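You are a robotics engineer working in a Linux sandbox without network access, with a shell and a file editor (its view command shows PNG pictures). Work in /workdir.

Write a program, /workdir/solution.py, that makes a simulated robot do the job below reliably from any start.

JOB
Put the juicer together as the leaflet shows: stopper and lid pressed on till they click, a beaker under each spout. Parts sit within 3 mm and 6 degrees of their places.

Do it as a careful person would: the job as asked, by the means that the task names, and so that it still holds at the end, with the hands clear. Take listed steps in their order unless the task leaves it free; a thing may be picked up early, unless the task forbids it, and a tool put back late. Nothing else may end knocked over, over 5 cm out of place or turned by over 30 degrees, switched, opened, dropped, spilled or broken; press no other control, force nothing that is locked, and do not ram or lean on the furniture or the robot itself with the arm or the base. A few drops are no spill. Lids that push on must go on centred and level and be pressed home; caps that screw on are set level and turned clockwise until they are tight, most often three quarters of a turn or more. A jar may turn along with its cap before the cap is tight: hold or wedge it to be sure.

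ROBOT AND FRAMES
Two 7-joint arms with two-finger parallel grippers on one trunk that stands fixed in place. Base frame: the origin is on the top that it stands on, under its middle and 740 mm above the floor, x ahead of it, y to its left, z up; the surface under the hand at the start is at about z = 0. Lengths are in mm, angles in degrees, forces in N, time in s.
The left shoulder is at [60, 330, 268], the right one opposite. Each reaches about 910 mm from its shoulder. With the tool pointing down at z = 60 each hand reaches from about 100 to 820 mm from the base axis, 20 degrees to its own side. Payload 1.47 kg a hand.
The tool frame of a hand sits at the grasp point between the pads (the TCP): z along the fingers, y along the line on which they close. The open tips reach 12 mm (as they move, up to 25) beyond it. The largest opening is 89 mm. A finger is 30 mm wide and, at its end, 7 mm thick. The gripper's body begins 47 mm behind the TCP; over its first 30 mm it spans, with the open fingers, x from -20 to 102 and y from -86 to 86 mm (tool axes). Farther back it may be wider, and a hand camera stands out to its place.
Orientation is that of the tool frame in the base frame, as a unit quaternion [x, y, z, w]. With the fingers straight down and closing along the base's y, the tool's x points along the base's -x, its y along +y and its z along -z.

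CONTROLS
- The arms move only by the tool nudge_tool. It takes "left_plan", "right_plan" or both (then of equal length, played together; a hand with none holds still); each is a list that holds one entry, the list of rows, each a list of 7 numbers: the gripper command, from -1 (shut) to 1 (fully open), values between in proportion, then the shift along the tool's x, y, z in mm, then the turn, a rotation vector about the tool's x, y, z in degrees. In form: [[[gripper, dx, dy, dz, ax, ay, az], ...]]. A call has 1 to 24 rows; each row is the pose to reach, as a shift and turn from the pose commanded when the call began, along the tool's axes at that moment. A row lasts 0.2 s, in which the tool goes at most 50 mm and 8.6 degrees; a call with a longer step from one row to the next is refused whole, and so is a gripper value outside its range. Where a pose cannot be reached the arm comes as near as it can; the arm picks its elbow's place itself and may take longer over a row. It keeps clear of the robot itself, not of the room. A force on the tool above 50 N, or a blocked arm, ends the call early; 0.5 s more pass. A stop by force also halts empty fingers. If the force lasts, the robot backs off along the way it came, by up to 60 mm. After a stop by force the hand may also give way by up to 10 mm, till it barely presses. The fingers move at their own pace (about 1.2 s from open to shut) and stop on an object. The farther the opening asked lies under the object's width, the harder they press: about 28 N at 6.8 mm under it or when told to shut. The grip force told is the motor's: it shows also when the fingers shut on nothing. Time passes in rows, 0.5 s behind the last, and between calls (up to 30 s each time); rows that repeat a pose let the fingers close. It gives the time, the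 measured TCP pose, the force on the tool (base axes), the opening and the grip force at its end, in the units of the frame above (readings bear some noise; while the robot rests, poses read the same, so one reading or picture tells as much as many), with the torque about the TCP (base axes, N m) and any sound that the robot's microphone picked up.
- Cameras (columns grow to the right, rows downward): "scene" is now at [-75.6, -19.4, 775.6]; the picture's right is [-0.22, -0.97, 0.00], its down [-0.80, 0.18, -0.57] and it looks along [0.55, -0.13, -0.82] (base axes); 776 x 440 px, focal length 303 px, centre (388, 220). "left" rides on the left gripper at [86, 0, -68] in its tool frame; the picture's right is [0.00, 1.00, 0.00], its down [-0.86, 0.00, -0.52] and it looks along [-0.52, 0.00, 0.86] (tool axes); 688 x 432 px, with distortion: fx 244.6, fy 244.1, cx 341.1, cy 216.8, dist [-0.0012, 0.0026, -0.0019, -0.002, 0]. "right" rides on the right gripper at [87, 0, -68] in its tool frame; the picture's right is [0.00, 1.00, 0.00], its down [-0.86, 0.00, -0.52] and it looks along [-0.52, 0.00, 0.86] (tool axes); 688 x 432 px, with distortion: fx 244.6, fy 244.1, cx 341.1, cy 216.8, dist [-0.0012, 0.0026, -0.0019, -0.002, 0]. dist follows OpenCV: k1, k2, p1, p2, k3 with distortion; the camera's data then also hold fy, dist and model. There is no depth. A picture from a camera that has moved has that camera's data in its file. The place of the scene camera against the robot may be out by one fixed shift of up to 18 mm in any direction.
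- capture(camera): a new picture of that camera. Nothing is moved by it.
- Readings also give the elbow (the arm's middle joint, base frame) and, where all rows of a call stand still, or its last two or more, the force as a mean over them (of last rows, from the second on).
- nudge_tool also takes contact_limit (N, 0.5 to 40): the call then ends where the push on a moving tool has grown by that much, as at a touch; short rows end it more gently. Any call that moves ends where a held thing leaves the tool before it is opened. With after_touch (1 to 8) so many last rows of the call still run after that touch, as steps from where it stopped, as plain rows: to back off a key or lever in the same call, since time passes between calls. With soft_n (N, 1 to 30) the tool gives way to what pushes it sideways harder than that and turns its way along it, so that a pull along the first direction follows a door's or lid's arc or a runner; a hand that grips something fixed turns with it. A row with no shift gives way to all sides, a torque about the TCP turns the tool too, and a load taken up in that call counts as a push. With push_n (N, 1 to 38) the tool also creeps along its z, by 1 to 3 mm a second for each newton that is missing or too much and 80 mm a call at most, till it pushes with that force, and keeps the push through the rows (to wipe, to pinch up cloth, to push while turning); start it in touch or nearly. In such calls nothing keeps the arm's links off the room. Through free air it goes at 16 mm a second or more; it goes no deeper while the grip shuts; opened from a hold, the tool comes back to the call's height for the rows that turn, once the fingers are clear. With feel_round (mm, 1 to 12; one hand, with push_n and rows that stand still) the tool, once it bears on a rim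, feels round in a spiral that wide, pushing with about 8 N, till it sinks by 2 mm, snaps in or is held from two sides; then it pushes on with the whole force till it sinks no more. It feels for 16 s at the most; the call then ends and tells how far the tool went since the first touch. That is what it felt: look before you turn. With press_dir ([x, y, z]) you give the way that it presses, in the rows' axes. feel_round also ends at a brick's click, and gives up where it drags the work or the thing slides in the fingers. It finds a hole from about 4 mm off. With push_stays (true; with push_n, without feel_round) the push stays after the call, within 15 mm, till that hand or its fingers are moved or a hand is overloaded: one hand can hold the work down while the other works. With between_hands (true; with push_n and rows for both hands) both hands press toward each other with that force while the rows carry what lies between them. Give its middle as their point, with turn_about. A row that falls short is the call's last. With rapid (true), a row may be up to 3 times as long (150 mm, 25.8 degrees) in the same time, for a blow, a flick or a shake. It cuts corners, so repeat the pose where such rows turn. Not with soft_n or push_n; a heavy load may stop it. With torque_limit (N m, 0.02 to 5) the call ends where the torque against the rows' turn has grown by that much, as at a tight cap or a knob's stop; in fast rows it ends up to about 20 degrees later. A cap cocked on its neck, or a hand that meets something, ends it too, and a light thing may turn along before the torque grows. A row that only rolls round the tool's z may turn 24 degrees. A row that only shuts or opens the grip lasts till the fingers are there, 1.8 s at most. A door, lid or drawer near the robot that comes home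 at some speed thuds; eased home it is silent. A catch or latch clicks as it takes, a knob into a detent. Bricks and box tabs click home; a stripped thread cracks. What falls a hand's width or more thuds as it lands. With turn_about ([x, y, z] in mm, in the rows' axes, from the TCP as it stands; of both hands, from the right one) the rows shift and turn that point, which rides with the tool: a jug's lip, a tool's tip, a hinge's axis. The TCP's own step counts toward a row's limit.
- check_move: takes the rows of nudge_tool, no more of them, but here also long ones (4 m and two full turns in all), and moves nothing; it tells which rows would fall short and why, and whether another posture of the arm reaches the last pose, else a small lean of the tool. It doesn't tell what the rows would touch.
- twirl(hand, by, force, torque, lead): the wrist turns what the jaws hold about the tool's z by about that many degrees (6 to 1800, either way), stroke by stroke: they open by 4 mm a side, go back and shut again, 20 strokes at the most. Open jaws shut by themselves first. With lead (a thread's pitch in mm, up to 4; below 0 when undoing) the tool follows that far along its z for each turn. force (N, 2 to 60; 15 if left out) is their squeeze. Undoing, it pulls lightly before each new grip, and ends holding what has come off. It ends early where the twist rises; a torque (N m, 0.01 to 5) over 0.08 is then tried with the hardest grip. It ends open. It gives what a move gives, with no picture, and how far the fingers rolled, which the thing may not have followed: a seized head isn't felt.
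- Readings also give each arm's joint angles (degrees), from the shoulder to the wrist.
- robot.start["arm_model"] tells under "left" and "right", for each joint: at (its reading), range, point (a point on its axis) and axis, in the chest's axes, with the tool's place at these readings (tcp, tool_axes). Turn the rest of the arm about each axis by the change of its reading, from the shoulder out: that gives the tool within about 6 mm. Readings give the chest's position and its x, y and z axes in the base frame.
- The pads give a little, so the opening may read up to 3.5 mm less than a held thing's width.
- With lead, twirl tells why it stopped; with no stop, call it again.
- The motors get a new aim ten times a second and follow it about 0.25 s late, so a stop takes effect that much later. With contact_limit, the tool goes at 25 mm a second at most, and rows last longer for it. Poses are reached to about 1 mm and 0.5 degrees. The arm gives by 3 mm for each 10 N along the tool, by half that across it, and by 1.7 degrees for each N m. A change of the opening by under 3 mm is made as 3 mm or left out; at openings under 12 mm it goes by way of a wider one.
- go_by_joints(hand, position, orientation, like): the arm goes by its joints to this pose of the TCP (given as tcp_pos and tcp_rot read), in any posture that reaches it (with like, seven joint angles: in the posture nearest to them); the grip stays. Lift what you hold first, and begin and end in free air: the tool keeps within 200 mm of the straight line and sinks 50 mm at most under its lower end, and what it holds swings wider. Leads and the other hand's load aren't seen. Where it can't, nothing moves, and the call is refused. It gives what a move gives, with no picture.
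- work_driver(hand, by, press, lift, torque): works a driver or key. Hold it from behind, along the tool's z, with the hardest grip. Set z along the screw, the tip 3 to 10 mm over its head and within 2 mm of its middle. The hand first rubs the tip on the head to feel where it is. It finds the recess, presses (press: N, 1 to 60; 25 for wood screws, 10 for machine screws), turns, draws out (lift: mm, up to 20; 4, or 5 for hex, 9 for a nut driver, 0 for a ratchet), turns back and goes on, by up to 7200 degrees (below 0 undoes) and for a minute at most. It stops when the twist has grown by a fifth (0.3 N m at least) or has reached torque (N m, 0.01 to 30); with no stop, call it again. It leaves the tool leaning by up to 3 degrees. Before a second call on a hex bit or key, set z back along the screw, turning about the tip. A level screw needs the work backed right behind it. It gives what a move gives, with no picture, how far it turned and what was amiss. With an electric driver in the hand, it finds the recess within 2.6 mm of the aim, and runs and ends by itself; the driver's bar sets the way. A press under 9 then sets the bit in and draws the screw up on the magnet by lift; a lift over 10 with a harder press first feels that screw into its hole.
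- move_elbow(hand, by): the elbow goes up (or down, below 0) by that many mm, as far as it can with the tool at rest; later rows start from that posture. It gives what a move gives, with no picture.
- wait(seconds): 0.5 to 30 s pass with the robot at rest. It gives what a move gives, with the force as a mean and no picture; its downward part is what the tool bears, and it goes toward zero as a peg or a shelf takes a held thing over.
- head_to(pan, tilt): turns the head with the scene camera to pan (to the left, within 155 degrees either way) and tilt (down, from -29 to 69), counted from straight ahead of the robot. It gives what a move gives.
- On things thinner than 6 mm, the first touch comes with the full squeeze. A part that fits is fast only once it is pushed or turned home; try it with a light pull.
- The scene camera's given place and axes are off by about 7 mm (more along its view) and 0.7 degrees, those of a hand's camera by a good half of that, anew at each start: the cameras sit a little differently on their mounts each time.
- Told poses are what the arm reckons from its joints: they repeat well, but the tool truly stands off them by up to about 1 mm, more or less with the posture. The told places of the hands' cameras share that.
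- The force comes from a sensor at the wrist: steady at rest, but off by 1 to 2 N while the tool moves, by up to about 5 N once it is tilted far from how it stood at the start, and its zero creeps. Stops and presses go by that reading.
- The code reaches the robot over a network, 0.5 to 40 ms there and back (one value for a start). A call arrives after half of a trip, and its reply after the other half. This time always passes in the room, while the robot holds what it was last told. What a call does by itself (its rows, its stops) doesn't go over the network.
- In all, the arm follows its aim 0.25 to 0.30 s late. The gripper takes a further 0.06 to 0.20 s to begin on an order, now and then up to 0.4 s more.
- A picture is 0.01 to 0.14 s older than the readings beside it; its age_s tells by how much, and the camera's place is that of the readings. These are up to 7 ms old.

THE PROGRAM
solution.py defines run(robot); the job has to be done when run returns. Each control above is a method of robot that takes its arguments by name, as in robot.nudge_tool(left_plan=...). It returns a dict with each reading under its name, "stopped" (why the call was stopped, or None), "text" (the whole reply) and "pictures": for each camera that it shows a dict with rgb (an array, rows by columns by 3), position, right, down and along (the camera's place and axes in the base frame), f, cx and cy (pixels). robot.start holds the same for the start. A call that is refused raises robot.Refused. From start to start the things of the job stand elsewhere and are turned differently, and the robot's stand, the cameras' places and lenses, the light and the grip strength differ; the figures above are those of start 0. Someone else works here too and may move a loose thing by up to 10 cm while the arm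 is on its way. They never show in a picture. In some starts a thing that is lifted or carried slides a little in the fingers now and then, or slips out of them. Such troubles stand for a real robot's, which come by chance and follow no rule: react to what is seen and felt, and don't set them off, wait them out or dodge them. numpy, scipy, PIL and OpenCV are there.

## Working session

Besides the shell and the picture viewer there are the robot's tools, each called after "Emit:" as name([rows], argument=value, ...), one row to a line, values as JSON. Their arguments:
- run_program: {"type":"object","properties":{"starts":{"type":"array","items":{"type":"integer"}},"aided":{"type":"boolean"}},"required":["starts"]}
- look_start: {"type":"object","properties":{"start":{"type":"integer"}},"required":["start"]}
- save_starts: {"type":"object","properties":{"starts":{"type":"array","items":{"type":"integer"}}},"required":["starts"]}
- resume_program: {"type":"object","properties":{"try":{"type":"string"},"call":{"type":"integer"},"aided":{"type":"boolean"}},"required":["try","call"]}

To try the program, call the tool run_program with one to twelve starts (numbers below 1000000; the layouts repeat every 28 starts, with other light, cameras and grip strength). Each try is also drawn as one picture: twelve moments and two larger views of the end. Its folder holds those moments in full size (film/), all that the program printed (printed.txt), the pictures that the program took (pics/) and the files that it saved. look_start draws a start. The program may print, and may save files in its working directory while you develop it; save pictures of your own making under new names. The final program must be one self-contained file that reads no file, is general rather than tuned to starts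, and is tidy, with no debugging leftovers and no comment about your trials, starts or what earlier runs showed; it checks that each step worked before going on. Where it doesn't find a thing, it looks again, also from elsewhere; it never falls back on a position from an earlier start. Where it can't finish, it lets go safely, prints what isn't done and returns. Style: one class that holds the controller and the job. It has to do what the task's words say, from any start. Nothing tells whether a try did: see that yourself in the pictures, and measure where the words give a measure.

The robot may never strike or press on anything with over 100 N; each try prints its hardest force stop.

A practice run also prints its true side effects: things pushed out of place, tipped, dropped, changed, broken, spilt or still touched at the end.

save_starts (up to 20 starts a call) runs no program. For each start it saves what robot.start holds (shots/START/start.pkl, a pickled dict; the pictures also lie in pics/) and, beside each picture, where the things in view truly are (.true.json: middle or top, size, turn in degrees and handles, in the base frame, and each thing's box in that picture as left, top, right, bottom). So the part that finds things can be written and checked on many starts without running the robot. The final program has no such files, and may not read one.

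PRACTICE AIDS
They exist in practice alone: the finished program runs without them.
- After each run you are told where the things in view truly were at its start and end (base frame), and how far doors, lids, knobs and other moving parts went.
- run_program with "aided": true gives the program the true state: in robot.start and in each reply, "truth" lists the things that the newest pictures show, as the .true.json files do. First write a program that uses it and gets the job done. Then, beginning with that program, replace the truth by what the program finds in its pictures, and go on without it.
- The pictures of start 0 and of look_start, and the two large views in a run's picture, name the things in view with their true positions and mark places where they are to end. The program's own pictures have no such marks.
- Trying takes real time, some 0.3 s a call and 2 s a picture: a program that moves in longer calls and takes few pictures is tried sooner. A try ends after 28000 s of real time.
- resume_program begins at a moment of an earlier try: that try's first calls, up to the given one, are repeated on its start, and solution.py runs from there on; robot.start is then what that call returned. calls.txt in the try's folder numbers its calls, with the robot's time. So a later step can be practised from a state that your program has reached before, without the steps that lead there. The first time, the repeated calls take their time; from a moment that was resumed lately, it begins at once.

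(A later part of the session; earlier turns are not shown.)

```bash
cd /workdir; cat src/c_vis.py
```

```text
# ---------------------------------------------------------------- pictures

def project(picture, camera, points):
    """Pixels of points; far outside the picture for what lies behind the camera."""
    local = (points - camera[:3, 3]) @ camera[:3, :3]
    depth = np.maximum(local[..., 2], 1e-3)
    x, y = np.clip(local[..., 0] / depth, -2, 2), np.clip(local[..., 1] / depth, -2, 2)
    k1, k2, p1, p2 = picture.dist[:4]
    r = x * x + y * y
    gain = 1 + k1 * r + k2 * r * r
    return np.stack([x * gain + 2 * p1 * x * y + p2 * (r + 2 * x * x),
                     y * gain + 2 * p2 * x * y + p1 * (r + 2 * y * y)], -1) * picture.focal + picture.centre


def sample(image, pixels, how=cv2.INTER_LINEAR):
    """Values of an image at a 1-D or 2-D array of pixels; zero outside."""
    grid = np.asarray(pixels, np.float32)
    if grid.size == 0:
        return np.zeros(grid.shape[:-1] + image.shape[2:], np.float32)
    values = cv2.remap(image, grid if grid.ndim == 3 else grid[None], None, how)
    return values if grid.ndim == 3 else values[0]


def edge_field(image, floor):
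    """Per pixel cos and sin of twice the edge normal's angle, near length one wherever an edge is."""
    gx, gy = (cv2.Sobel(image, cv2.CV_32F, *d, scale=1 / 8) for d in ((1, 0), (0, 1)))
    xx, yy, xy = (gx * gx).sum(2), (gy * gy).sum(2), (gx * gy).sum(2)
    return np.dstack([xx - yy, 2 * xy]) / (xx + yy + floor ** 2)[..., None]


def table_colour(pictures):
    """The table's colour as a camera gives it: that of most of the ground ahead of the robot."""
    ground = np.mgrid[120:460:10, -700:400:10, 0:1].reshape(3, -1).T
    pixels = []
    for picture in pictures:
        where = project(picture, camera_of(picture), ground)
        pixels.append(sample(picture.image, where[sample(picture.free, where) > 0.9]))
    pixels = np.vstack(pixels) + 8
    tint = np.log(pixels[:, ::2] / pixels[:, 1:2])
    alike = norm(tint - np.median(tint, 0)) < 0.04
    return np.percentile(pixels[alike], 65, axis=0) - 8


def colour_maps(image, table):
    """How much each pixel looks like each of the COLOURS, judged against the table's own colour."""
    r, g, b = np.moveaxis(np.log((image + 8) / (table + 8)), 2, 0).astype(np.float32)
    measures = g, r - g, b - g
    return {name: np.min([np.clip(0.5 + np.minimum(value - low, high - value) / soft, 0, 1)
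                          for value, (low, high), soft in zip(measures, limits, (0.2, 0.04, 0.04))], 0)
            for name, limits in COLOURS.items()}


def develop(shot, hand, tool, gap, mount):
    """A picture with all that is needed to measure in it."""
    told = pose(shot['position'])
    told[:3, :3] = Rotation.from_matrix(np.array([shot['right'], shot['down'], shot['along']]).T).as_matrix()
    image = cv2.GaussianBlur(np.asarray(shot['rgb'], np.float32), (0, 0), 0.7)
    picture = Record(hand=hand, tool=tool, told=told, mount=mount, jitter=body(pose(), JITTER), image=image,
                     field=edge_field(image, 2.5), focal=np.array([shot['f'], shot.get('fy', shot['f'])]),
                     centre=np.array([shot['cx'], shot['cy']]), dist=shot.get('dist', [0] * 4))
    picture.fingers = np.add(finger_boxes(gap), [-1.5, 1.5] * 3)
    picture.frame = np.zeros(image.shape[:2], np.float32)
    picture.frame[3:-18, 3:-3] = 1
    picture.free = picture.frame.copy()
    for box in picture.fingers:
        pixels = project(picture, camera_of(picture), carry(tool, corners(box)))
        cv2.fillConvexPoly(picture.free, cv2.convexHull(pixels.astype(np.int32)), 0)
    return picture


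def camera_of(picture):
    return picture.told @ picture.mount.pose @ picture.jitter.pose


# ---------------------------------------------------------------- outlines

def body(frame, spread, kind=None):
    """Something whose pose is measured."""
    thing = Record(kind=kind, pose=frame, riders=[], failed=[], pressed=False, clicked=False)
    believe(thing, frame, spread)
    return thing


def put(thing, frame):
    """Moves a thing in thought, with all that rides on it."""
    for rider in thing.riders:
        rider.pose = frame @ inverse(thing.pose) @ rider.pose
    thing.pose = frame.copy()


def believe(thing, frame, spread, about=np.eye(4)):
    """Sets where a thing is thought to be, and how far off that may be in a frame of its own."""
    axes, origin = about[:3, :3].T, about[:3, 3]
    change = np.block([[axes, axes @ np.radians(np.cross(np.eye(3), origin)).T], [0 * axes, axes]])
    put(thing, frame)
    thing.prior = thing.pose
    thing.certainty = change.T @ np.diag(np.array(spread, float) ** -2) @ change
    if thing.kind in GRIPS and thing.kind not in PERIOD:
        thing.certainty[5, 5] += 100


def stand(thing, frame, spread):
    """The same, with the doubt given in the base's axes about the thing's middle."""
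    believe(thing, frame, spread, level_axes(frame, middle(thing.kind, frame)))


def outline(kind, eye):
    """Points, tangents and lengths along all edges of a part that an eye might see, in the part's frame."""
    shape = SHAPES[kind]
    pieces = []
    for x, y, radius, z in shape.rings:
        points = circle(radius, z, x, y, int(np.clip(radius * 1.2, 20, 72)))
        pieces.append((points, (np.roll(points, 1, 0) - np.roll(points, -1, 0)) / 2))
    lines = list(shape.lines)
    for x, y, r0, z0, r1, z1 in shape.walls:
        if abs(z1 - z0) > 9:
            facing = (r0 + (r1 - r0) * (eye[2] - z0) / (z1 - z0)) / np.hypot(eye[0] - x, eye[1] - y)
            for side in (-1, 1) if abs(facing) < 1 else ():
                angle = np.arctan2(eye[1] - y, eye[0] - x) + side * np.arccos(facing)
                lines.append([(x + r * np.cos(angle), y + r * np.sin(angle), z) for r, z in ((r0, z0), (r1, z1))])
    for start, end in np.array(lines, float).reshape(-1, 2, 3):
        count = int(np.clip(norm(end - start) / 4, 2, 12))
        step = (end - start) / count
        pieces.append((start + np.outer(np.arange(count) + 0.5, step), np.tile(step, (count, 1))))
    return tuple(np.vstack(column) for column in zip(*pieces))


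def behind_boxes(boxes, points, eye):
    """Whether any of some boxes stands between points and an eye."""
    boxes, ray = np.reshape(boxes, (-1, 1, 6)), eye - points + 1e-9
    near, far = np.sort([(boxes[..., i::2] - points) / ray for i in (0, 1)], 0)
    return (far.min(2) > np.maximum(near.max(2), 0)).any(0)


def hidden(kind, points, eye):
    """Whether a part stands between points and an eye, all in the part's frame."""
    shape = SHAPES[kind]
    ray = (eye - points) / norm(eye - points)[:, None]
    start = points + 1.5 * ray
    x, y, r0, z0, r1, z1 = np.reshape(shape.walls, (-1, 6)).T[:, :, None]
    slope = (r1 - r0) / np.where(z1 == z0, 1e-3, z1 - z0)
    px, py = start[:, 0] - x, start[:, 1] - y
    radius, growth = r0 + slope * (start[:, 2] - z0), slope * ray[:, 2]
    a = ray[:, 0] ** 2 + ray[:, 1] ** 2 - growth ** 2
    b = px * ray[:, 0] + py * ray[:, 1] - radius * growth
    blocked = behind_boxes(shape.boxes, start, eye)
    with np.errstate(all='ignore'):
        root = np.sqrt(b * b - a * (px * px + py * py - radius ** 2))
        for reach in ((root - b) / a, (-root - b) / a):
            share = (start[:, 2] + reach * ray[:, 2] - z0) / np.where(z1 == z0, 1e-3, z1 - z0)
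            blocked |= ((reach > 0) & (share >= 0) & (share <= 1)).any(0)
    return blocked


def screened(points, eye, things):
    """Whether any of some things stands between points and an eye."""
    blocked, centre = np.zeros(len(points), bool), points.sum(0) / max(len(points), 1)
    for thing in things:
        if not blocked.all() and norm(np.cross(thing.pose[:3, 3] - eye, centre - eye)) < 300 * norm(centre - eye):
            back = inverse(thing.pose)
            blocked[~blocked] = hidden(thing.kind, carry(back, points[~blocked]), carry(back, eye[None])[0])
    return blocked


def in_sight(picture, thing, points, others):
    """Which points of a thing show in a picture."""
    if thing.kind == 'fingers':
        return np.ones(len(points), bool)
    camera = camera_of(picture)
    world = carry(thing.pose, points)
    eye, back = camera[:3, 3], inverse(picture.tool)
    seen = sample(picture.frame, project(picture, camera, world)) > 0.9
    seen &= ~behind_boxes(picture.fingers, carry(back, world), carry(back, eye[None])[0])
    seen[seen] = ~screened(world[seen], eye, [thing] + [other for other in others if other is not thing])
    return seen


def edges_in_sight(picture, thing, others):
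    """The edge pieces of a thing and its riders that show in a picture, in the thing's frame."""
    pieces = []
    for member in [thing] + thing.riders:
        points, steps = outline(member.kind, (inverse(member.pose) @ camera_of(picture))[:3, 3])
        seen, place = in_sight(picture, member, points, others), inverse(thing.pose) @ member.pose
        pieces.append((carry(place, points[seen]), steps[seen] @ place[:3, :3].T))
    return tuple(np.vstack(column) for column in zip(*pieces))


def trace(picture, frame, points, steps):
    """Pixels, normals and pixel lengths of edge pieces for one pose or several."""
    camera = camera_of(picture)
    pixels = project(picture, camera, carry(frame, points))
    along = project(picture, camera, carry(frame, points + 0.1 * steps)) - pixels
    length = norm(along) + 1e-9
    return pixels, along[..., ::-1] * [-1, 1] / length[..., None], 10 * length


def aligned(picture, pixels, normals):
    """From -1 to 1: whether the picture has an edge across these normals."""
    field = sample(picture.field, pixels)
    return field[..., 0] * (2 * normals[..., 0] ** 2 - 1) + field[..., 1] * 2 * normals.prod(-1)


def agreement(picture, thing, others, frames):
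    """How well a thing's edges and colours would fit a picture at each of several poses near its own.

    The fit runs up to one. With it comes the length of edge, in pixels, that it is judged by.
    """
    points, steps = edges_in_sight(picture, thing, others)
    if len(points) < 8:
        return np.zeros(len(frames)), 0
    pixels, normals, length = trace(picture, frames, points, steps)
    length = np.minimum(length.mean(0), 6)
    edges = aligned(picture, pixels, normals) @ length / length.sum()
    colours = [np.ones((len(frames), 1))]
    if thing.kind in SOLIDS and not thing.riders and carry(thing.pose, part_points(thing.kind))[:, 2].min() < 4:
        for name, spots in SHAPES[thing.kind].spots:
            spots = carry(frames, spots[in_sight(picture, thing, spots, others)])
            colours.append(sample(picture.colours[name], project(picture, camera_of(picture), spots)))
    return edges * (0.4 + 0.6 * np.hstack(colours).mean(1)), length.sum()


def fits(pictures, thing, others, frames):
    """The same for several pictures; those that show much of the thing count most."""
    total, weights = np.zeros(len(frames)), 1e-6
    for picture in pictures:
        fit, weight = agreement(picture, thing, others, frames)
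        total, weights = total + fit * weight ** 2, weights + weight ** 2
    return total / weights, np.sqrt(weights)


def fit_of(pictures, thing, others):
    return fits(pictures, thing, others, thing.pose[None])[0][0]


def best_shift(pictures, thing, others, roam):
    """The thing's pose, shifted level by up to some mm to where it fits pictures best; the fit; its weight."""
    frames = upright(*np.mgrid[-roam:roam:11j, -roam:roam:11j].reshape(2, -1)) @ thing.pose
    fit, weight = fits(pictures, thing, others, frames)
    return frames[fit.argmax()], fit.max(), weight


def match(picture, thing, others, reach):
    """Pairs the thing's edges with the picture's, within some pixels."""
    points, steps = edges_in_sight(picture, thing, others)
    pixels, normals, length = trace(picture, thing.pose, points, steps)
    offsets = np.arange(-reach - 1, reach + 1.1, 0.25)
    values = sample(picture.image, pixels[:, None] + normals[:, None] * offsets[:, None], cv2.INTER_CUBIC)
    slope, offsets = norm(values[:, 4:] - values[:, :-4]), offsets[3:-3]
    before, here, after = slope[:, :-2], slope[:, 1:-1], slope[:, 2:]
    merit = (here >= before) * (here > after) * (here > 3) * here / (here + 12) * np.exp(-(offsets / reach) ** 2)
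    best = np.arange(len(points)), merit.argmax(1)
    bend = np.minimum(before[best] - 2 * here[best] + after[best], -1e-6)
    offset = offsets[best[1]] + np.clip(0.125 * (before[best] - after[best]) / bend, -0.25, 0.25)
    found = pixels + normals * offset[:, None]
    weight = (merit[best] > 0) * np.maximum(aligned(picture, found, normals), 0) ** 2 * np.minimum(length / 6, 1)
    keep = weight > 0.02
    return points[keep], found[keep], normals[keep], weight[keep]


def levers(frame, points, pulls):
    """How residuals change with a small shift and turn of their points about a frame."""
    return np.hstack([pulls @ frame[:3, :3], np.radians(np.cross(points - frame[:3, 3], pulls) @ frame[:3, :3])])


def adjust(pairs, reach, cameras):
    """Moves things, and if asked the cameras too, till matched edges meet. Gives what is then sure of each."""
    moving = [thing for _, thing, _ in pairs]
    if cameras:
        moving += [picture.mount for picture, _, _ in pairs] + [picture.jitter for picture, _, _ in pairs]
    moving = list({id(thing): thing for thing in moving}.values())
    slot = {id(thing): np.arange(6) + 6 * i for i, thing in enumerate(moving)}
    for _ in range(3):
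        normal = linalg.block_diag(*[thing.certainty for thing in moving])
        push = -normal @ np.concatenate([twist(inverse(thing.prior) @ thing.pose) for thing in moving])
        for picture, thing, (points, found, normals, weight) in pairs:
            camera, world = camera_of(picture), carry(thing.pose, points)
            error = ((project(picture, camera, world) - found) * normals).sum(1)
            local = (world - camera[:3, 3]) @ camera[:3, :3]
            pulls = normals * picture.focal / local[:, 2:]
            pulls = np.c_[pulls, -(pulls * local[:, :2]).sum(1) / local[:, 2]] @ camera[:3, :3].T
            rows, index = levers(thing.pose, world, pulls), slot[id(thing)]
            if cameras:
                rows = np.hstack([rows, np.tile(-levers(camera, world, pulls), 2)])
                index = np.r_[index, slot[id(picture.mount)], slot[id(picture.jitter)]]
            weighted = rows.T * weight / (1 + (3 * error / reach) ** 2)
            normal[np.ix_(index, index)] += weighted @ rows
            push[index] -= weighted @ error
        doubt = inverse(normal)
        for thing, step in zip(moving, (doubt @ push).reshape(-1, 2, 3)):
            put(thing, thing.pose @ pose(*step))
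    return {key: inverse(doubt[np.ix_(index, index)]) for key, index in slot.items()}


def refine(sightings, others=(), reaches=(3, 2, 1.5), cameras=False):
    """Fits things to pictures, given as (picture, thing). What is learnt about the cameras is kept."""
    for reach in reaches:
        pairs = [(picture, thing, match(picture, thing, others, reach)) for picture, thing in sightings]
        certainty = adjust(pairs, reach, cameras)
    for picture, _ in sightings if cameras else ():
        picture.mount.prior, picture.mount.certainty = picture.mount.pose, certainty[id(picture.mount)]


def hunt(pictures, thing, others, frame, spread, about, count=1200):
    """Finds a thing that may be well off a pose, by trying many poses ever closer round the best. Gives the fit."""
    random, moves = np.random.default_rng(0), np.zeros((1, 6))
    put(thing, frame)
    for scale in (1.3, 0.45, 0.18, 0.07):
        moves = np.vstack([moves, moves[np.arange(count) % len(moves)] + random.normal(0, scale, (count, 6)) * spread])
        frames = frame @ about @ pose(moves[:, :3], moves[:, 3:]) @ inverse(about)
        order = np.argsort(-fits(pictures, thing, others, frames)[0] + 0.004 * ((moves / spread) ** 2).sum(1))
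        moves = moves[order[:25]]
        put(thing, frames[order[0]])
    believe(thing, thing.pose, np.multiply(spread, 0.5), about)
    refine([(picture, thing) for picture in pictures], others, (2, 1.5))
    return fit_of(pictures, thing, others)


def set_true(pictures):
    """Finds how a camera sits on its hand from the open fingers in its pictures."""
    still = Record(**vars(pictures[0]))
    still.image = np.median([picture.image for picture in pictures], 0).astype(np.float32)
    still.field, still.jitter = edge_field(still.image, 6), body(pose(), [0.001] * 6)
    fingers = body(still.tool, FINGERS, 'fingers')
    shifts = pose(np.mgrid[-12:12:25j, -12:12:25j, -16:16:17j].reshape(3, -1).T)
    fit, _ = agreement(still, fingers, [], still.told @ inverse(shifts) @ inverse(still.told) @ still.tool)
    still.mount.pose = shifts[fit.argmax()]
    refine([(still, fingers)], reaches=(4, 3, 2), cameras=True)


# ---------------------------------------------------------------- finding parts

def mark_map(picture, kind, xs, ys):
    """On a level grid: how much a picture shows the mark of a part, and what that counts for."""
    height, radius, colour, spot = MARKS[kind]
    step, camera = xs[1] - xs[0], camera_of(picture)
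    grid = np.stack(np.broadcast_arrays(xs[:, None], ys, float(height)), -1)
    pixels = project(picture, camera, grid)
    free = sample(picture.free, pixels)
    field = edge_field(sample(picture.image, pixels), 2.5) * free[..., None]
    span = int(radius / step) + 4
    across, along = np.mgrid[-span:span + 1, -span:span + 1] * step
    angle = 2 * np.arctan2(across, along)

    def round_about(values, ring, factor=1):
        kernel = np.exp(-((np.hypot(across, along) - ring) / step) ** 2)
        return cv2.filter2D(values, -1, kernel * factor / kernel.sum(), borderType=cv2.BORDER_CONSTANT)

    seen = round_about(free, radius)
    edges = round_about(field[..., 0], radius, np.cos(angle)) + round_about(field[..., 1], radius, np.sin(angle))
    tint = round_about(sample(picture.colours[colour], pixels) * free, spot) / np.maximum(round_about(free, spot), 0.5)
    nearness = np.minimum(400 / norm(grid - camera[:3, 3]), 1.3)
    return np.maximum(edges, 0) / np.maximum(seen, 0.5) * tint, np.maximum(2 * seen - 1, 0) * nearness ** 4


def spot(pictures, kind, area, count):
    """The likeliest places of a part in an area (x from, to, y from, to)."""
    xs, ys = np.arange(area[0], area[1], 2.0), np.arange(area[2], area[3], 2.0)
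    total, weight = np.zeros((2, len(xs), len(ys)))
    for picture in pictures:
        near = abs(ys - picture.told[1, 3]) < 560
        if near.sum() > 20:
            score, counts = mark_map(picture, kind, xs, ys[near])
            total[:, near] += counts * cv2.GaussianBlur(cv2.dilate(score, np.ones((3, 3))), (0, 0), 1)
            weight[:, near] += counts
    score = total / (weight + 0.25)
    peaks = np.argwhere((score == ndimage.maximum_filter(score, 15)) & (score > max(0.03, 0.25 * score.max())))
    return [(xs[i], ys[j]) for i, j in sorted(peaks, key=lambda peak: -score[tuple(peak)])[:count]]


def size_up(pictures, kind, x, y, others):
    """A part stood at a place and turned to fit the best pictures of it, with its fit and those sightings."""
    thing = body(upright(x, y), STANDING, kind)
    near = [picture for picture in pictures if norm(picture.told[:3, 3] - [x, y, 0]) < 720]
    tried = [(picture, *best_shift([picture], thing, others, 7)) for picture in near]
    tried = [(picture, body(frame, STANDING, kind), weight) for picture, frame, _, weight in tried if weight > 25]
    tried.sort(key=lambda entry: -entry[2])
    yaw, thing.fit, thing.views = 0, 0, []
    if kind in PERIOD and tried:
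        yaws = np.arange(0, PERIOD[kind], 2.5).reshape(-1, 6)
        fits = np.zeros(yaws.shape)
        for picture, view, weight in tried[:4]:
            for row, some in zip(fits, yaws):
                view.pose = view.prior @ upright(yaw=some.mean())
                row += weight * agreement(picture, view, others, view.prior @ upright(yaw=some))[0]
        yaw = yaws.flat[fits.argmax()]
    total = 1e-6
    for picture, view, _ in tried:
        view.pose = view.prior @ upright(yaw=yaw)
        view.pose, fit, weight = best_shift([picture], view, others, 3)
        thing.views.append((picture, view, fit))
        thing.fit, total = thing.fit + fit * weight ** 2, total + weight ** 2
    thing.fit /= total
    believe(thing, upright(x, y, 0, yaw), STANDING)
    return thing


def settle(things, others, cameras):
    """Fits newly spotted things to all the pictures in which they showed well, and judges each anew."""
    good = [(picture, thing, view) for thing in things for picture, view, fit in thing.views if fit >= 0.6 * thing.fit]
    if good:
        pairs = [(picture, thing, match(picture, view, [other for other in others if other is not thing], 2))
                 for picture, thing, view in good]
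        adjust(pairs, 15, cameras)
        adjust(pairs, 4, cameras)
        refine([(picture, thing) for picture, thing, _ in good], others, (2, 1.5), cameras)
    for thing in things:
        thing.fit = fit_of([picture for picture, _, _ in thing.views], thing, others)


def strays(pictures, heights, things):
    """Places where the map has bare table but pictures show something lying, the largest first."""
    ground = np.moveaxis(np.mgrid[GROUND], 0, -1)
    views, covered = 0, 0
    for picture in pictures:
        camera = camera_of(picture)
        pixels = project(picture, camera, np.dstack([ground, np.full(heights.shape, 10)]))
        seen = (sample(picture.free, pixels) > 0.9) & (norm(ground - camera[:2, 3]) < 1.4 * camera[2, 3])
        views, covered = views + seen, covered + seen * (sample(picture.colours['table'], pixels) < 0.5)
    new = (views >= 2) & (covered > 0.7 * views) & ndimage.binary_erosion(heights == 0) & ~footprints(things, 8)
    labels, count = ndimage.label(ndimage.binary_dilation(new, iterations=2))
    blobs = sorted((ground[new & (labels == number + 1)] for number in range(count)), key=len, reverse=True)
    return [blob.mean(0) for blob in blobs if len(blob) > 1]


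def size_up_lying(pictures, kind, place, others):
    """A part laid at a place in the way that fits the nearest pictures best."""
    pictures = sorted(pictures, key=lambda picture: norm(picture.told[:2, 3] - place))[:4]
    tried = []
    for rest in lying_poses(kind):
        for yaw in range(0, 360 if tilt_of(rest) < 170 else 1, 8):
            thing = body(upright(*place, 0, yaw) @ rest, STANDING, kind)
            thing.pose, thing.fit, _ = best_shift(pictures, thing, others, 14)
            tried.append(thing)
    tried = sorted(tried, key=lambda thing: -thing.fit)[:4]
    for thing in tried:
        about = level_axes(thing.pose, middle(kind, thing.pose))
        thing.fit = hunt(pictures, thing, others, thing.pose, np.multiply(STANDING, 0.4), about, 150)
    return max(tried, key=lambda thing: thing.fit)


def footprints(things, margin):
    """The cells of the map that things stand on, or nearly."""
    ground = np.moveaxis(np.mgrid[GROUND], 0, -1)
    points = np.stack([np.dstack([ground, np.full(ground.shape[:2], z)]) for z in (5, 25, 55)])
    return np.any([ndimage.binary_fill_holes(distance(points, thing.kind, thing.pose).min(0) < margin)
                   for thing in things], 0)


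def carve(heights, picture):
    """Lowers a map of how high things may stand to where a camera saw the bare table past them."""
    grid, camera = np.moveaxis(np.mgrid[GROUND], 0, -1), camera_of(picture)
    bare = cv2.erode(cv2.medianBlur(picture.colours['table'], 3) * picture.free, np.ones((3, 3)))
    for z in range(0, CLUTTER_TOP, 10):
        near = norm(grid - camera[:2, 3]) < 1.6 * (camera[2, 3] - z)
        pixels = project(picture, camera, np.dstack([grid, np.full(heights.shape, z)]))
        heights[near & (heights > z) & (sample(bare, pixels) > 0.5)] = z


def clutter_room(heights):
    """The distance from the clutter on a map, on a grid of 10 mm; below zero inside."""
    tops = ndimage.grey_dilation(ndimage.median_filter(heights, 3), 3)
    free = np.arange(0, 400, 10) > np.where(tops > 0, np.minimum(tops + 20, CLUTTER_TOP), -1)[..., None]
    inside = np.maximum(ndimage.distance_transform_edt(~free) - 1, 0)
    return (10 * (ndimage.distance_transform_edt(free) - inside)).astype(np.float32)
```

```bash
cd /workdir; sed -n 1,440p src/d_job.py
```

```text
# ---------------------------------------------------------------- the job

def tightness(room, least, ample):
    """A cost for little room."""
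    return 10 * np.maximum(1 - room / ample, 0) ** 2 + UNFIT * (room < least)


def without(things, *some):
    return [thing for thing in things if not any(thing is other for other in some)]


def apart(one, other):
    """The level distance between the middles of two things."""
    return norm((middle(one.kind, one.pose) - middle(other.kind, other.pose))[:2])


def doubt(part):
    return STANDING if on_table(part.kind, part.pose) else SEATED


def seat(goal):
    return goal.support.pose @ pose(goal.offset)


def table_goal(x, y, yaw=0):
    """A stop on the table, on the way to a part's place."""
    return Record(support=body(upright(x, y, 0, yaw), KNOWN), offset=(0, 0, 0), rise=PICK_RISE, final=False)


def choose(candidates, wanted, least):
    """The best fitting candidates that are wanted and do not stand in one another."""
    chosen = []
    for thing in sorted(candidates, key=lambda thing: -thing.fit):
        if (thing.fit > least and [other.kind for other in chosen].count(thing.kind) < wanted.count(thing.kind)
                and all(apart(thing, other) > 0.8 * (MARKS[thing.kind][1] + MARKS[other.kind][1]) for other in chosen)):
            chosen.append(thing)
    return chosen


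def best_grasp(kind, taking, setting):
    """The least cost of taking a part and setting it down with one grasp, and which hand and grasp that is."""
    setting = setting.reshape(len(HANDS), -1, len(HEADINGS))
    setting = np.min([np.roll(setting, turn // 15, -1) for turn in range(0, 360, PERIOD.get(kind, 15))], 0)
    cost = taking + setting.reshape(taking.shape)
    side, index = np.unravel_index(cost.argmin(), cost.shape)
    return Record(cost=cost.min(), hand=list(HANDS)[side], index=index)


class JuicerJob:
    """Drives the robot and keeps what is known about the parts. A step that fails raises RuntimeError."""

    def __init__(self, robot):
        self.robot = robot
        self.reading = robot.start
        self.arms = {hand: read_arm(robot.start, hand) for hand in HANDS}
        self.aim = {hand: self.tool(hand) for hand in HANDS}
        self.opening = dict.fromkeys(HANDS, WIDE)
        self.hand = 'right'                     # the hand that moved last
        self.parked = set()
        self.trail = []                         # poses by which that hand came into a tight place
        self.mounts = {hand: body(pose(), MOUNT) for hand in HANDS}
        self.table = {}                         # the table's colour in each camera
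        self.tours = 0
        self.fixtures = [body(upright(), KNOWN, 'post')]
        self.fixtures += [body(arm.foot, KNOWN, 'column') for arm in self.arms.values()]
        self.heights = None                     # how high things may stand on the table
        self.room = None                        # the distance from all of them that are no parts
        self.wall = np.inf
        self.base = None
        self.loose = []                         # parts that are not yet in their places
        self.placed = {}                        # those that are, by their step
        self.part = self.goal = None            # what is being worked on
        self.held = None

    # ------------------------------------------------------------ readings and plain moves

    def call(self, control, **arguments):
        self.reading = getattr(self.robot, control)(**arguments)
        sound = str(self.reading.get('heard'))
        if self.part and self.part.kind in SNAP_TRAVEL and ('snap' in sound or 'click' in sound):
            self.part.clicked = True
        D.call(self, control, arguments)  #D
        return self.reading

    def tool(self, hand):
        return pose(self.reading[hand + '_tcp_pos'],
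                    Rotation.from_quat(self.reading[hand + '_tcp_rot']).as_rotvec(degrees=True))

    def joints(self, hand):
        return np.array(self.reading[hand + '_joint angles'], float)

    def gap(self, hand):
        return self.reading[hand + '_finger_gap']

    def lift_force(self, hand):
        return self.reading[hand + '_contact_force'][2]

    def nudge(self, hand, moves, **limits):
        rows = [[2 * self.opening[hand] / WIDE - 1, *map(float, move)] for move in moves]
        return self.call('nudge_tool', **{hand + '_plan': [rows]}, **limits)

    def grip(self, hand, opening):
        if opening != self.opening[hand]:
            self.opening[hand] = opening
            self.nudge(hand, np.zeros((1, 6)))

    def glide(self, hand, target, step=25, touch=None):
        """Goes straight to a pose, in rows of some mm. Gives False if a touch or anything else kept it from there."""
        while True:
            move = twist(inverse(self.aim[hand]) @ target)
            count = int(np.ceil(max(norm(move[:3]) / step, norm(move[3:]) / 5, 1)))
            moves = np.outer(np.arange(1, min(count, 24) + 1) / count, move)
            if self.nudge(hand, moves, **({'contact_limit': touch} if touch else {}))['stopped']:
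                self.aim[hand] = self.tool(hand)
                return False
            self.aim[hand] = self.aim[hand] @ pose(moves[-1, :3], moves[-1, 3:])
            D.landed(self, hand)  #D
            if count <= 24:
                return norm(self.tool(hand)[:2, 3] - target[:2, 3]) < 4

    def feel_along(self, hand, targets, step=5, touch=6):
        """Goes through some poses till something is touched, and remembers the way back."""
        for target in targets:
            self.trail.append(self.aim[hand])
            if not self.glide(hand, target, step, touch):
                return False
        return True

    def back_out(self):
        while self.trail:
            self.glide(self.hand, self.trail.pop(), 12)

    def leave(self, hand, tool, way):
        """Goes from a grip to where the hand hovers. Gives whether it got there."""
        self.trail.clear()
        return all(self.glide(hand, pose(way[i]) @ tool, step) for i, step in ((1, 6), (3, 12), (5, 25)))

    def swing(self, hand, target, joints):
        """Goes to a pose by the joints."""
        self.call('go_by_joints', hand=hand, position=target[:3, 3].tolist(), like=joints.tolist(),
                  orientation=Rotation.from_matrix(target[:3, :3]).as_quat().tolist())
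        self.aim[hand] = target
        D.landed(self, hand, joints)  #D
        if self.reading['stopped'] or norm(self.tool(hand)[:3, 3] - target[:3, 3]) > 5:
            self.aim[hand] = self.tool(hand)
            raise RuntimeError(f'the {hand} arm did not get there: {self.reading["stopped"]}')

    # ------------------------------------------------------------ room and routes

    def things(self):
        """The parts that stand about."""
        return without([self.base, *self.placed.values(), *self.loose], None, self.held and self.held.part)

    def beaker_places(self):
        return self.base.pose @ pose([offset for kind, _, offset, _ in STEPS if kind == 'beaker'])

    def clutter_distance(self, points):
        if self.room is None:
            return points[..., 2] - CLUTTER_TOP + 50
        cells = (points - [GROUND[0].start, GROUND[1].start, 0]) / 10
        return ndimage.map_coordinates(self.room, np.moveaxis(cells, -1, 0), order=1, mode='nearest')

    def crowding(self, points, radii, things, least, ample):
        """For each of several clouds of points or spheres: a cost for how near it comes to things and clutter."""
        cost = 2 * tightness((self.clutter_distance(points) - radii).min(1), -8, 32)
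        low, high = points[..., :2].min((0, 1)) - 220, points[..., :2].max((0, 1)) + 220
        for thing in things:
            if (low < thing.pose[:2, 3]).all() and (thing.pose[:2, 3] < high).all():
                room = distance(points, thing.kind, thing.pose, ample + np.max(radii)) - radii
                cost += tightness(room.min(1), least, ample)
        return cost

    def hemming(self, hand, points, radii):
        """The same for the table, the wall and the robot itself, from which the arm keeps its own distances."""
        own, other, far = self.arms[hand], self.arms[OTHER[hand]], 75 + np.max(radii)
        rooms = [points[..., 2] - 2, self.wall - 4 - points[..., 0], norm(points - own.points[1]) - 106]
        rooms += [distance(points, kind, frame, far) - kept
                  for kind, frame, kept in (('post', pose(), 6), ('column', own.foot, 18), ('column', other.foot, 50))]
        low, high = points.min((0, 1)) - far, points.max((0, 1)) + far
        rooms += [norm(points - centre) - radius - 50 for centre, radius in zip(other.waiting, LINK_RADII)
                  if (low - radius < centre).all() and (centre < high + radius).all()]
        return tightness((np.min(rooms, 0) - radii).min(1), 0, 20)

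    def arm_cost(self, hand, joints, things):
        spheres, radii = link_spheres(self.arms[hand], joints)[:, 5:], LINK_RADII[5:]
        return self.crowding(spheres, radii, things, 6, 30) + self.hemming(hand, spheres, radii)

    def rate(self, hand, paths, shell, things, least=1):
        """The cost of each of several short paths of the tool, with points that ride on it."""
        arm, count = self.arms[hand], len(paths)
        joints, miss = solve(arm, paths[:, [0, -1]].reshape(-1, 4, 4))
        cost = strain(arm, joints, miss).reshape(count, 2).sum(1)
        joints = joints.reshape(count, 2, 7)
        cost += UNFIT * (abs(joints[:, 0] - joints[:, 1]).max(1) > 70)
        fit = cost < UNFIT
        if fit.any():
            cost[fit] += self.arm_cost(hand, joints[fit].reshape(-1, 7), things).reshape(-1, 2).max(1)
            fit = cost < UNFIT
        if fit.any():
            points = carry(paths[fit], shell).reshape(fit.sum(), -1, 3)
            cost[fit] += self.crowding(points, 0, things, least, 12) + self.hemming(hand, points, 0)
        return cost

    def either_hand(self, paths, shell, things):
        """The same for both hands; the one at work is preferred."""
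        return np.array([self.rate(hand, paths, shell, things) + 3 * (hand != self.hand) for hand in HANDS])

    def routes(self, hand, target):
        """Lists of poses with joint angles that lead to a pose, rising first and sinking last; the roomiest first."""
        arm, things, lifts = self.arms[hand], self.things(), np.array([0, 50, 110, 180, 260])
        ends = np.concatenate([raised(self.tool(hand), lifts), raised(target, lifts)])
        for end, lift in zip(ends, np.tile(lifts, 2)):
            wrist = end[:3, 3] - WRIST * end[:3, 2] - arm.points[0]
            out = norm(wrist[:2])
            if lift:
                end[:2, 3] += wrist[:2] * (np.clip(out, 260, np.sqrt(max(680 ** 2 - wrist[2] ** 2, 9e4))) / out - 1)
        joints, miss = solve(arm, ends)
        joints[0] = self.joints(hand)
        usable = (miss < 1) & (abs(joints) < abs(arm.limits).max(1) - 1).all(1) & (ends[:, 2, 3] < 520)
        shell = hand_points(self.gap(hand), spacing=25)
        if self.held and self.held.hand == hand:
            shell = np.vstack([shell, carry(self.held.place, part_points(self.held.part.kind))])

        def leg(start, end, count, ample):
            between = np.linspace(joints[start], joints[end], count)[1:-1]
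            points = carry(forward(arm, between)[0], shell)
            return (self.crowding(points, 0, things, 3, ample) + self.hemming(hand, points, 0)
                    + self.arm_cost(hand, between, things)).max()

        ups = {0: 0, **{i: leg(0, i, 6, 15) for i in range(1, 5) if usable[i]}}
        downs = {5: 0, **{j: leg(j, 5, 6, 15) for j in range(6, 10) if usable[j]}}
        for cost, i, j in sorted((ups[i] + leg(i, j, 18, 60) + downs[j] + 0.3 * (i + j), i, j)
                                 for i in ups for j in downs):
            D.route(hand, cost, i, j)  #D
            stops, corner_points = [], list(dict.fromkeys([0, i, j, 5]))
            for start, end in zip(corner_points, corner_points[1:]):
                between = np.linspace(joints[start], joints[end], int(abs(joints[end, 0] - joints[start, 0]) // 65) + 2)
                stops += [*zip(forward(arm, between)[0][1:-1], between[1:-1]), (ends[end], joints[end])]
            yield stops

    def route(self, hand, target):
        """Takes a hand through free air to a pose."""
        self.hand = hand
        self.parked.discard(hand)
        self.trail.clear()
        for tries in range(5):
            *_, stops = islice(self.routes(hand, target), tries + 1)
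            try:
                for stop in stops:
                    self.swing(hand, *stop)
                return
            except self.robot.Refused as refusal:
                D.log('REFUSED', refusal)  #D
                reason = refusal
                self.glide(hand, raised(self.aim[hand], 15), 5, touch=6)
        raise RuntimeError(f'the {hand} arm cannot go there: {reason}')

    def park(self, hand):
        if hand not in self.parked:
            self.route(hand, self.arms[hand].parking)
            self.parked.add(hand)

    def travel(self, hand, target, opening):
        """Takes a hand to a pose and an opening, with the other arm out of the way."""
        self.park(OTHER[hand])
        self.grip(hand, min(opening, self.opening[hand]))
        self.route(hand, target)
        self.grip(hand, opening)

    # ------------------------------------------------------------ looking

    def look(self, hand):
        shot = self.robot.capture(camera=hand)['pictures'][hand]
        picture = develop(shot, hand, self.tool(hand), self.gap(hand), self.mounts[hand])
        if hand in self.table:
            picture.colours = colour_maps(picture.image, self.table[hand])
        D.look(self, picture)  #D
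        return picture

    def tour(self):
        """Pictures of the whole table from both hands, each time from other places."""
        pictures, shift = [], self.tours % 3
        self.tours += 1
        for hand, side in HANDS.items():
            own = []
            for x, y, heading in SURVEY:
                self.travel(hand, tool_pose((x - 40 * shift, side * (y + 60 * shift), 400), side * heading), WIDE)
                own.append(self.look(hand))
            if hand not in self.table:
                set_true(own)
                self.table[hand] = table_colour(own)
                for picture in own:
                    picture.colours = colour_maps(picture.image, self.table[hand])
            pictures += own
        return pictures

    def survey(self):
        """Finds all parts that are still wanted, trues the cameras on them and maps what else stands about."""
        pictures = self.tour()
        wanted = [step[0] for step in STEPS if step not in self.placed] + ['base'] * (not self.placed)
        fixed = [self.base, *self.placed.values()] if self.placed else []
        candidates = [size_up(pictures, kind, x, y, fixed) for kind in dict.fromkeys(wanted)
                      for x, y in spot(pictures, kind, (-60, 740, -1150, 800), 2 + 2 * wanted.count(kind))]
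        candidates = [thing for thing in candidates if all(apart(thing, other) > 25 for other in fixed)]
        clear = choose(candidates, wanted, 0.55)
        settle(clear, clear + fixed, True)
        for thing in without(candidates, *clear):
            settle([thing], fixed, False)
        for kind in dict.fromkeys(wanted):
            if [thing.kind for thing in clear].count(kind) < wanted.count(kind):
                candidates += self.fallen(pictures, kind, clear + fixed)
        found = choose(candidates, wanted, 0.38)
        self.loose = [thing for thing in found if thing.kind != 'base']
        self.base = next((thing for thing in found + fixed if thing.kind == 'base'), None)
        if self.base:
            self.loose += self.holder_near(pictures)
        self.map_clutter(pictures)
        D.surveyed(self, candidates)  #D

    def holder_near(self, pictures):
        """The stopper's holder, in a list, if it stands near the place of a beaker."""
        candidates = [size_up(pictures, 'holder', *place, self.things()) for x, y in self.beaker_places()[:, :2, 3]
                      for place in spot(pictures, 'holder', (x - 120, x + 120, y - 120, y + 120), 2)]
        for thing in candidates:
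            settle([thing], self.things(), False)
        D.recognised(self, Record(kind='holder'), candidates)  #D
        return choose(candidates, ['holder'], 0.55)

    def map_clutter(self, pictures):
        self.heights = np.full(np.mgrid[GROUND].shape[1:], float(CLUTTER_TOP))
        for picture in pictures:
            carve(self.heights, picture)
        self.wall = np.mgrid[GROUND[0]][(self.heights == 0).sum(1) >= 10].max(initial=500) + 5
        self.heights[footprints(self.things() + self.fixtures, 20)] = 0
        self.room = clutter_room(self.heights)

    def views_of(self, thing, count):
        """Pictures of where a thing is thought to be, from well above it and from headings far apart."""
        centre, headings = middle(thing.kind, thing.pose), np.tile(HEADINGS, 2)
        heights = np.repeat([max(centre[2] + 150, 250), 360], len(HEADINGS))
        views = upright(*centre[:2], heights) @ tool_pose((0, 0, 0), headings) @ upright(x=50)
        cost = self.either_hand(views[:, None], hand_points(WIDE), self.things()) + heights / 40
        points, others = carry(thing.pose, part_points(thing.kind)), without(self.things(), thing)
        for number, eye in enumerate(carry(views, CAMERA)[:, 0]):
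            cost[:, number] += 30 * np.mean(screened(points, eye, others))
        pictures = []
        while len(pictures) < count and cost.min() < UNFIT:
            side, best = np.unravel_index(cost.argmin(), cost.shape)
            cost += 30 * np.maximum(1 - abs(wrap(headings - headings[best])) / 120, 0)
            cost[1 - side] += 5
            self.travel(list(HANDS)[side], views[best], WIDE)
            pictures.append(self.look(self.hand))
        return pictures

    def track(self, picture, thing, spread, roam):
        """Fits a thing anew within some mm of where it was. Gives whether it is there; None if it cannot be seen."""
        before, others = thing.pose, self.things() + ([self.held.part] if self.held else [])
        stand(thing, before, spread)
        put(thing, best_shift([picture], thing, others, roam)[0])
        refine([(picture, thing)], others)
        (fit,), weight = agreement(picture, thing, others, thing.pose[None])
        D.tracked(self, picture, thing, before, fit, weight)  #D
        if fit < SHOWS or weight < (150 if thing is self.base else 30):
            put(thing, before)
            return None if weight < (300 if thing is self.base else 30) else False
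        return True

    def see_juicer(self, picture):
        """Measures the juicer as a whole, which may have been moved. Gives whether it shows."""
        base, before = self.base, self.base.pose
        seen = self.track(picture, base, BUILT if base.riders else KNOWN, 3)
        if seen is False:
            seen = hunt([picture], base, self.things(), before, MOVED, pose()) > SHOWS + 0.1
            D.log('juicer hunted', seen, twist(inverse(before) @ base.pose))  #D
            if not seen:
                put(base, before)
        return seen

    def see_held(self, picture):
        """Measures how the held part sits in the fingers, which may have changed."""
        held, others = self.held, self.things()
        part, expected = held.part, picture.tool @ held.place
        believe(part, expected, GRIPPED, held.pinch)
        refine([(picture, part)], others)
        best, best_fit = part.pose, fit_of([picture], part, others)
        D.held(self, picture, expected, 'steady', best_fit)  #D
        for spread in (SLID, SWUNG):
            fit = hunt([picture], part, others, expected, spread, held.pinch)
            D.held(self, picture, expected, 'SLID' if fit > best_fit + 0.04 else 'slid', fit)  #D
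            if fit > best_fit + 0.04:
                best, best_fit = part.pose, fit
            if best_fit > 0.6:
                break
        put(part, best)
        held.place = inverse(picture.tool) @ best

    def fallen(self, pictures, kind, others):
        """Candidates for a part that lies on its side, or askew on its seat."""
        candidates = []
        if self.heights is not None and kind in LYING:
            candidates += [size_up_lying(pictures, kind, place, others)
                           for place in strays(pictures, self.heights, others + self.fixtures)[:3]]
        if self.part and self.part.kind == kind and not on_table(kind, seat(self.goal)):
            frame = seat(self.goal)
            frame = frame @ upright(yaw=(yaw_of(self.part.pose) - yaw_of(frame)) * (PERIOD.get(kind) != 360))
            thing = body(frame, SEATED, kind)
            thing.fit = hunt(pictures, thing, others, frame, ASKEW, level_axes(frame, middle(kind, frame)))
            if middle(kind, thing.pose)[2] > middle(kind, frame)[2] - 3:
                candidates.append(thing)
        return candidates

    def recognise(self, pictures, part, least):
        """Looks for a part round where it was; with several pictures also for a fallen one. Gives whether it shows."""
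        (x, y, _), others = middle(part.kind, part.pose), without(self.things(), part)
        candidates = [size_up(pictures, part.kind, *place, others)
                      for place in spot(pictures, part.kind, (x - 250, x + 250, y - 250, y + 250), 4)]
        candidates = [thing for thing in candidates if all(apart(thing, other) > 25 for other in others)]
        for thing in candidates:
            settle([thing], others, False)
        if len(pictures) > 1 and not choose(candidates, [part.kind], 0.65):
            candidates += self.fallen(pictures, part.kind, others)
        D.recognised(self, part, candidates)  #D
        found = choose(candidates, [part.kind], least)
        if found:
            put(part, found[0].pose)
        return bool(found)

    def find_again(self, part, picture=None):
        """Finds a part that is not where it was: in the picture at hand, from above, or on the whole table."""
        if not (picture and self.recognise([picture], part, 0.55)):
            if not self.recognise(self.views_of(part, 3), part, SHOWS):
                self.survey()

    # ------------------------------------------------------------ choosing a grasp

    def rate_ways(self, hand, part, frames, places, pinches, rise, opening):
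        """For a part at some poses and sitting so in the tool: costs, and the best ways with and without it."""
        grip, others = GRIPS[part.kind], without(self.things(), part)
        shell, tools = hand_points(opening, tip_reach(grip.width)), frames @ inverse(places)
```

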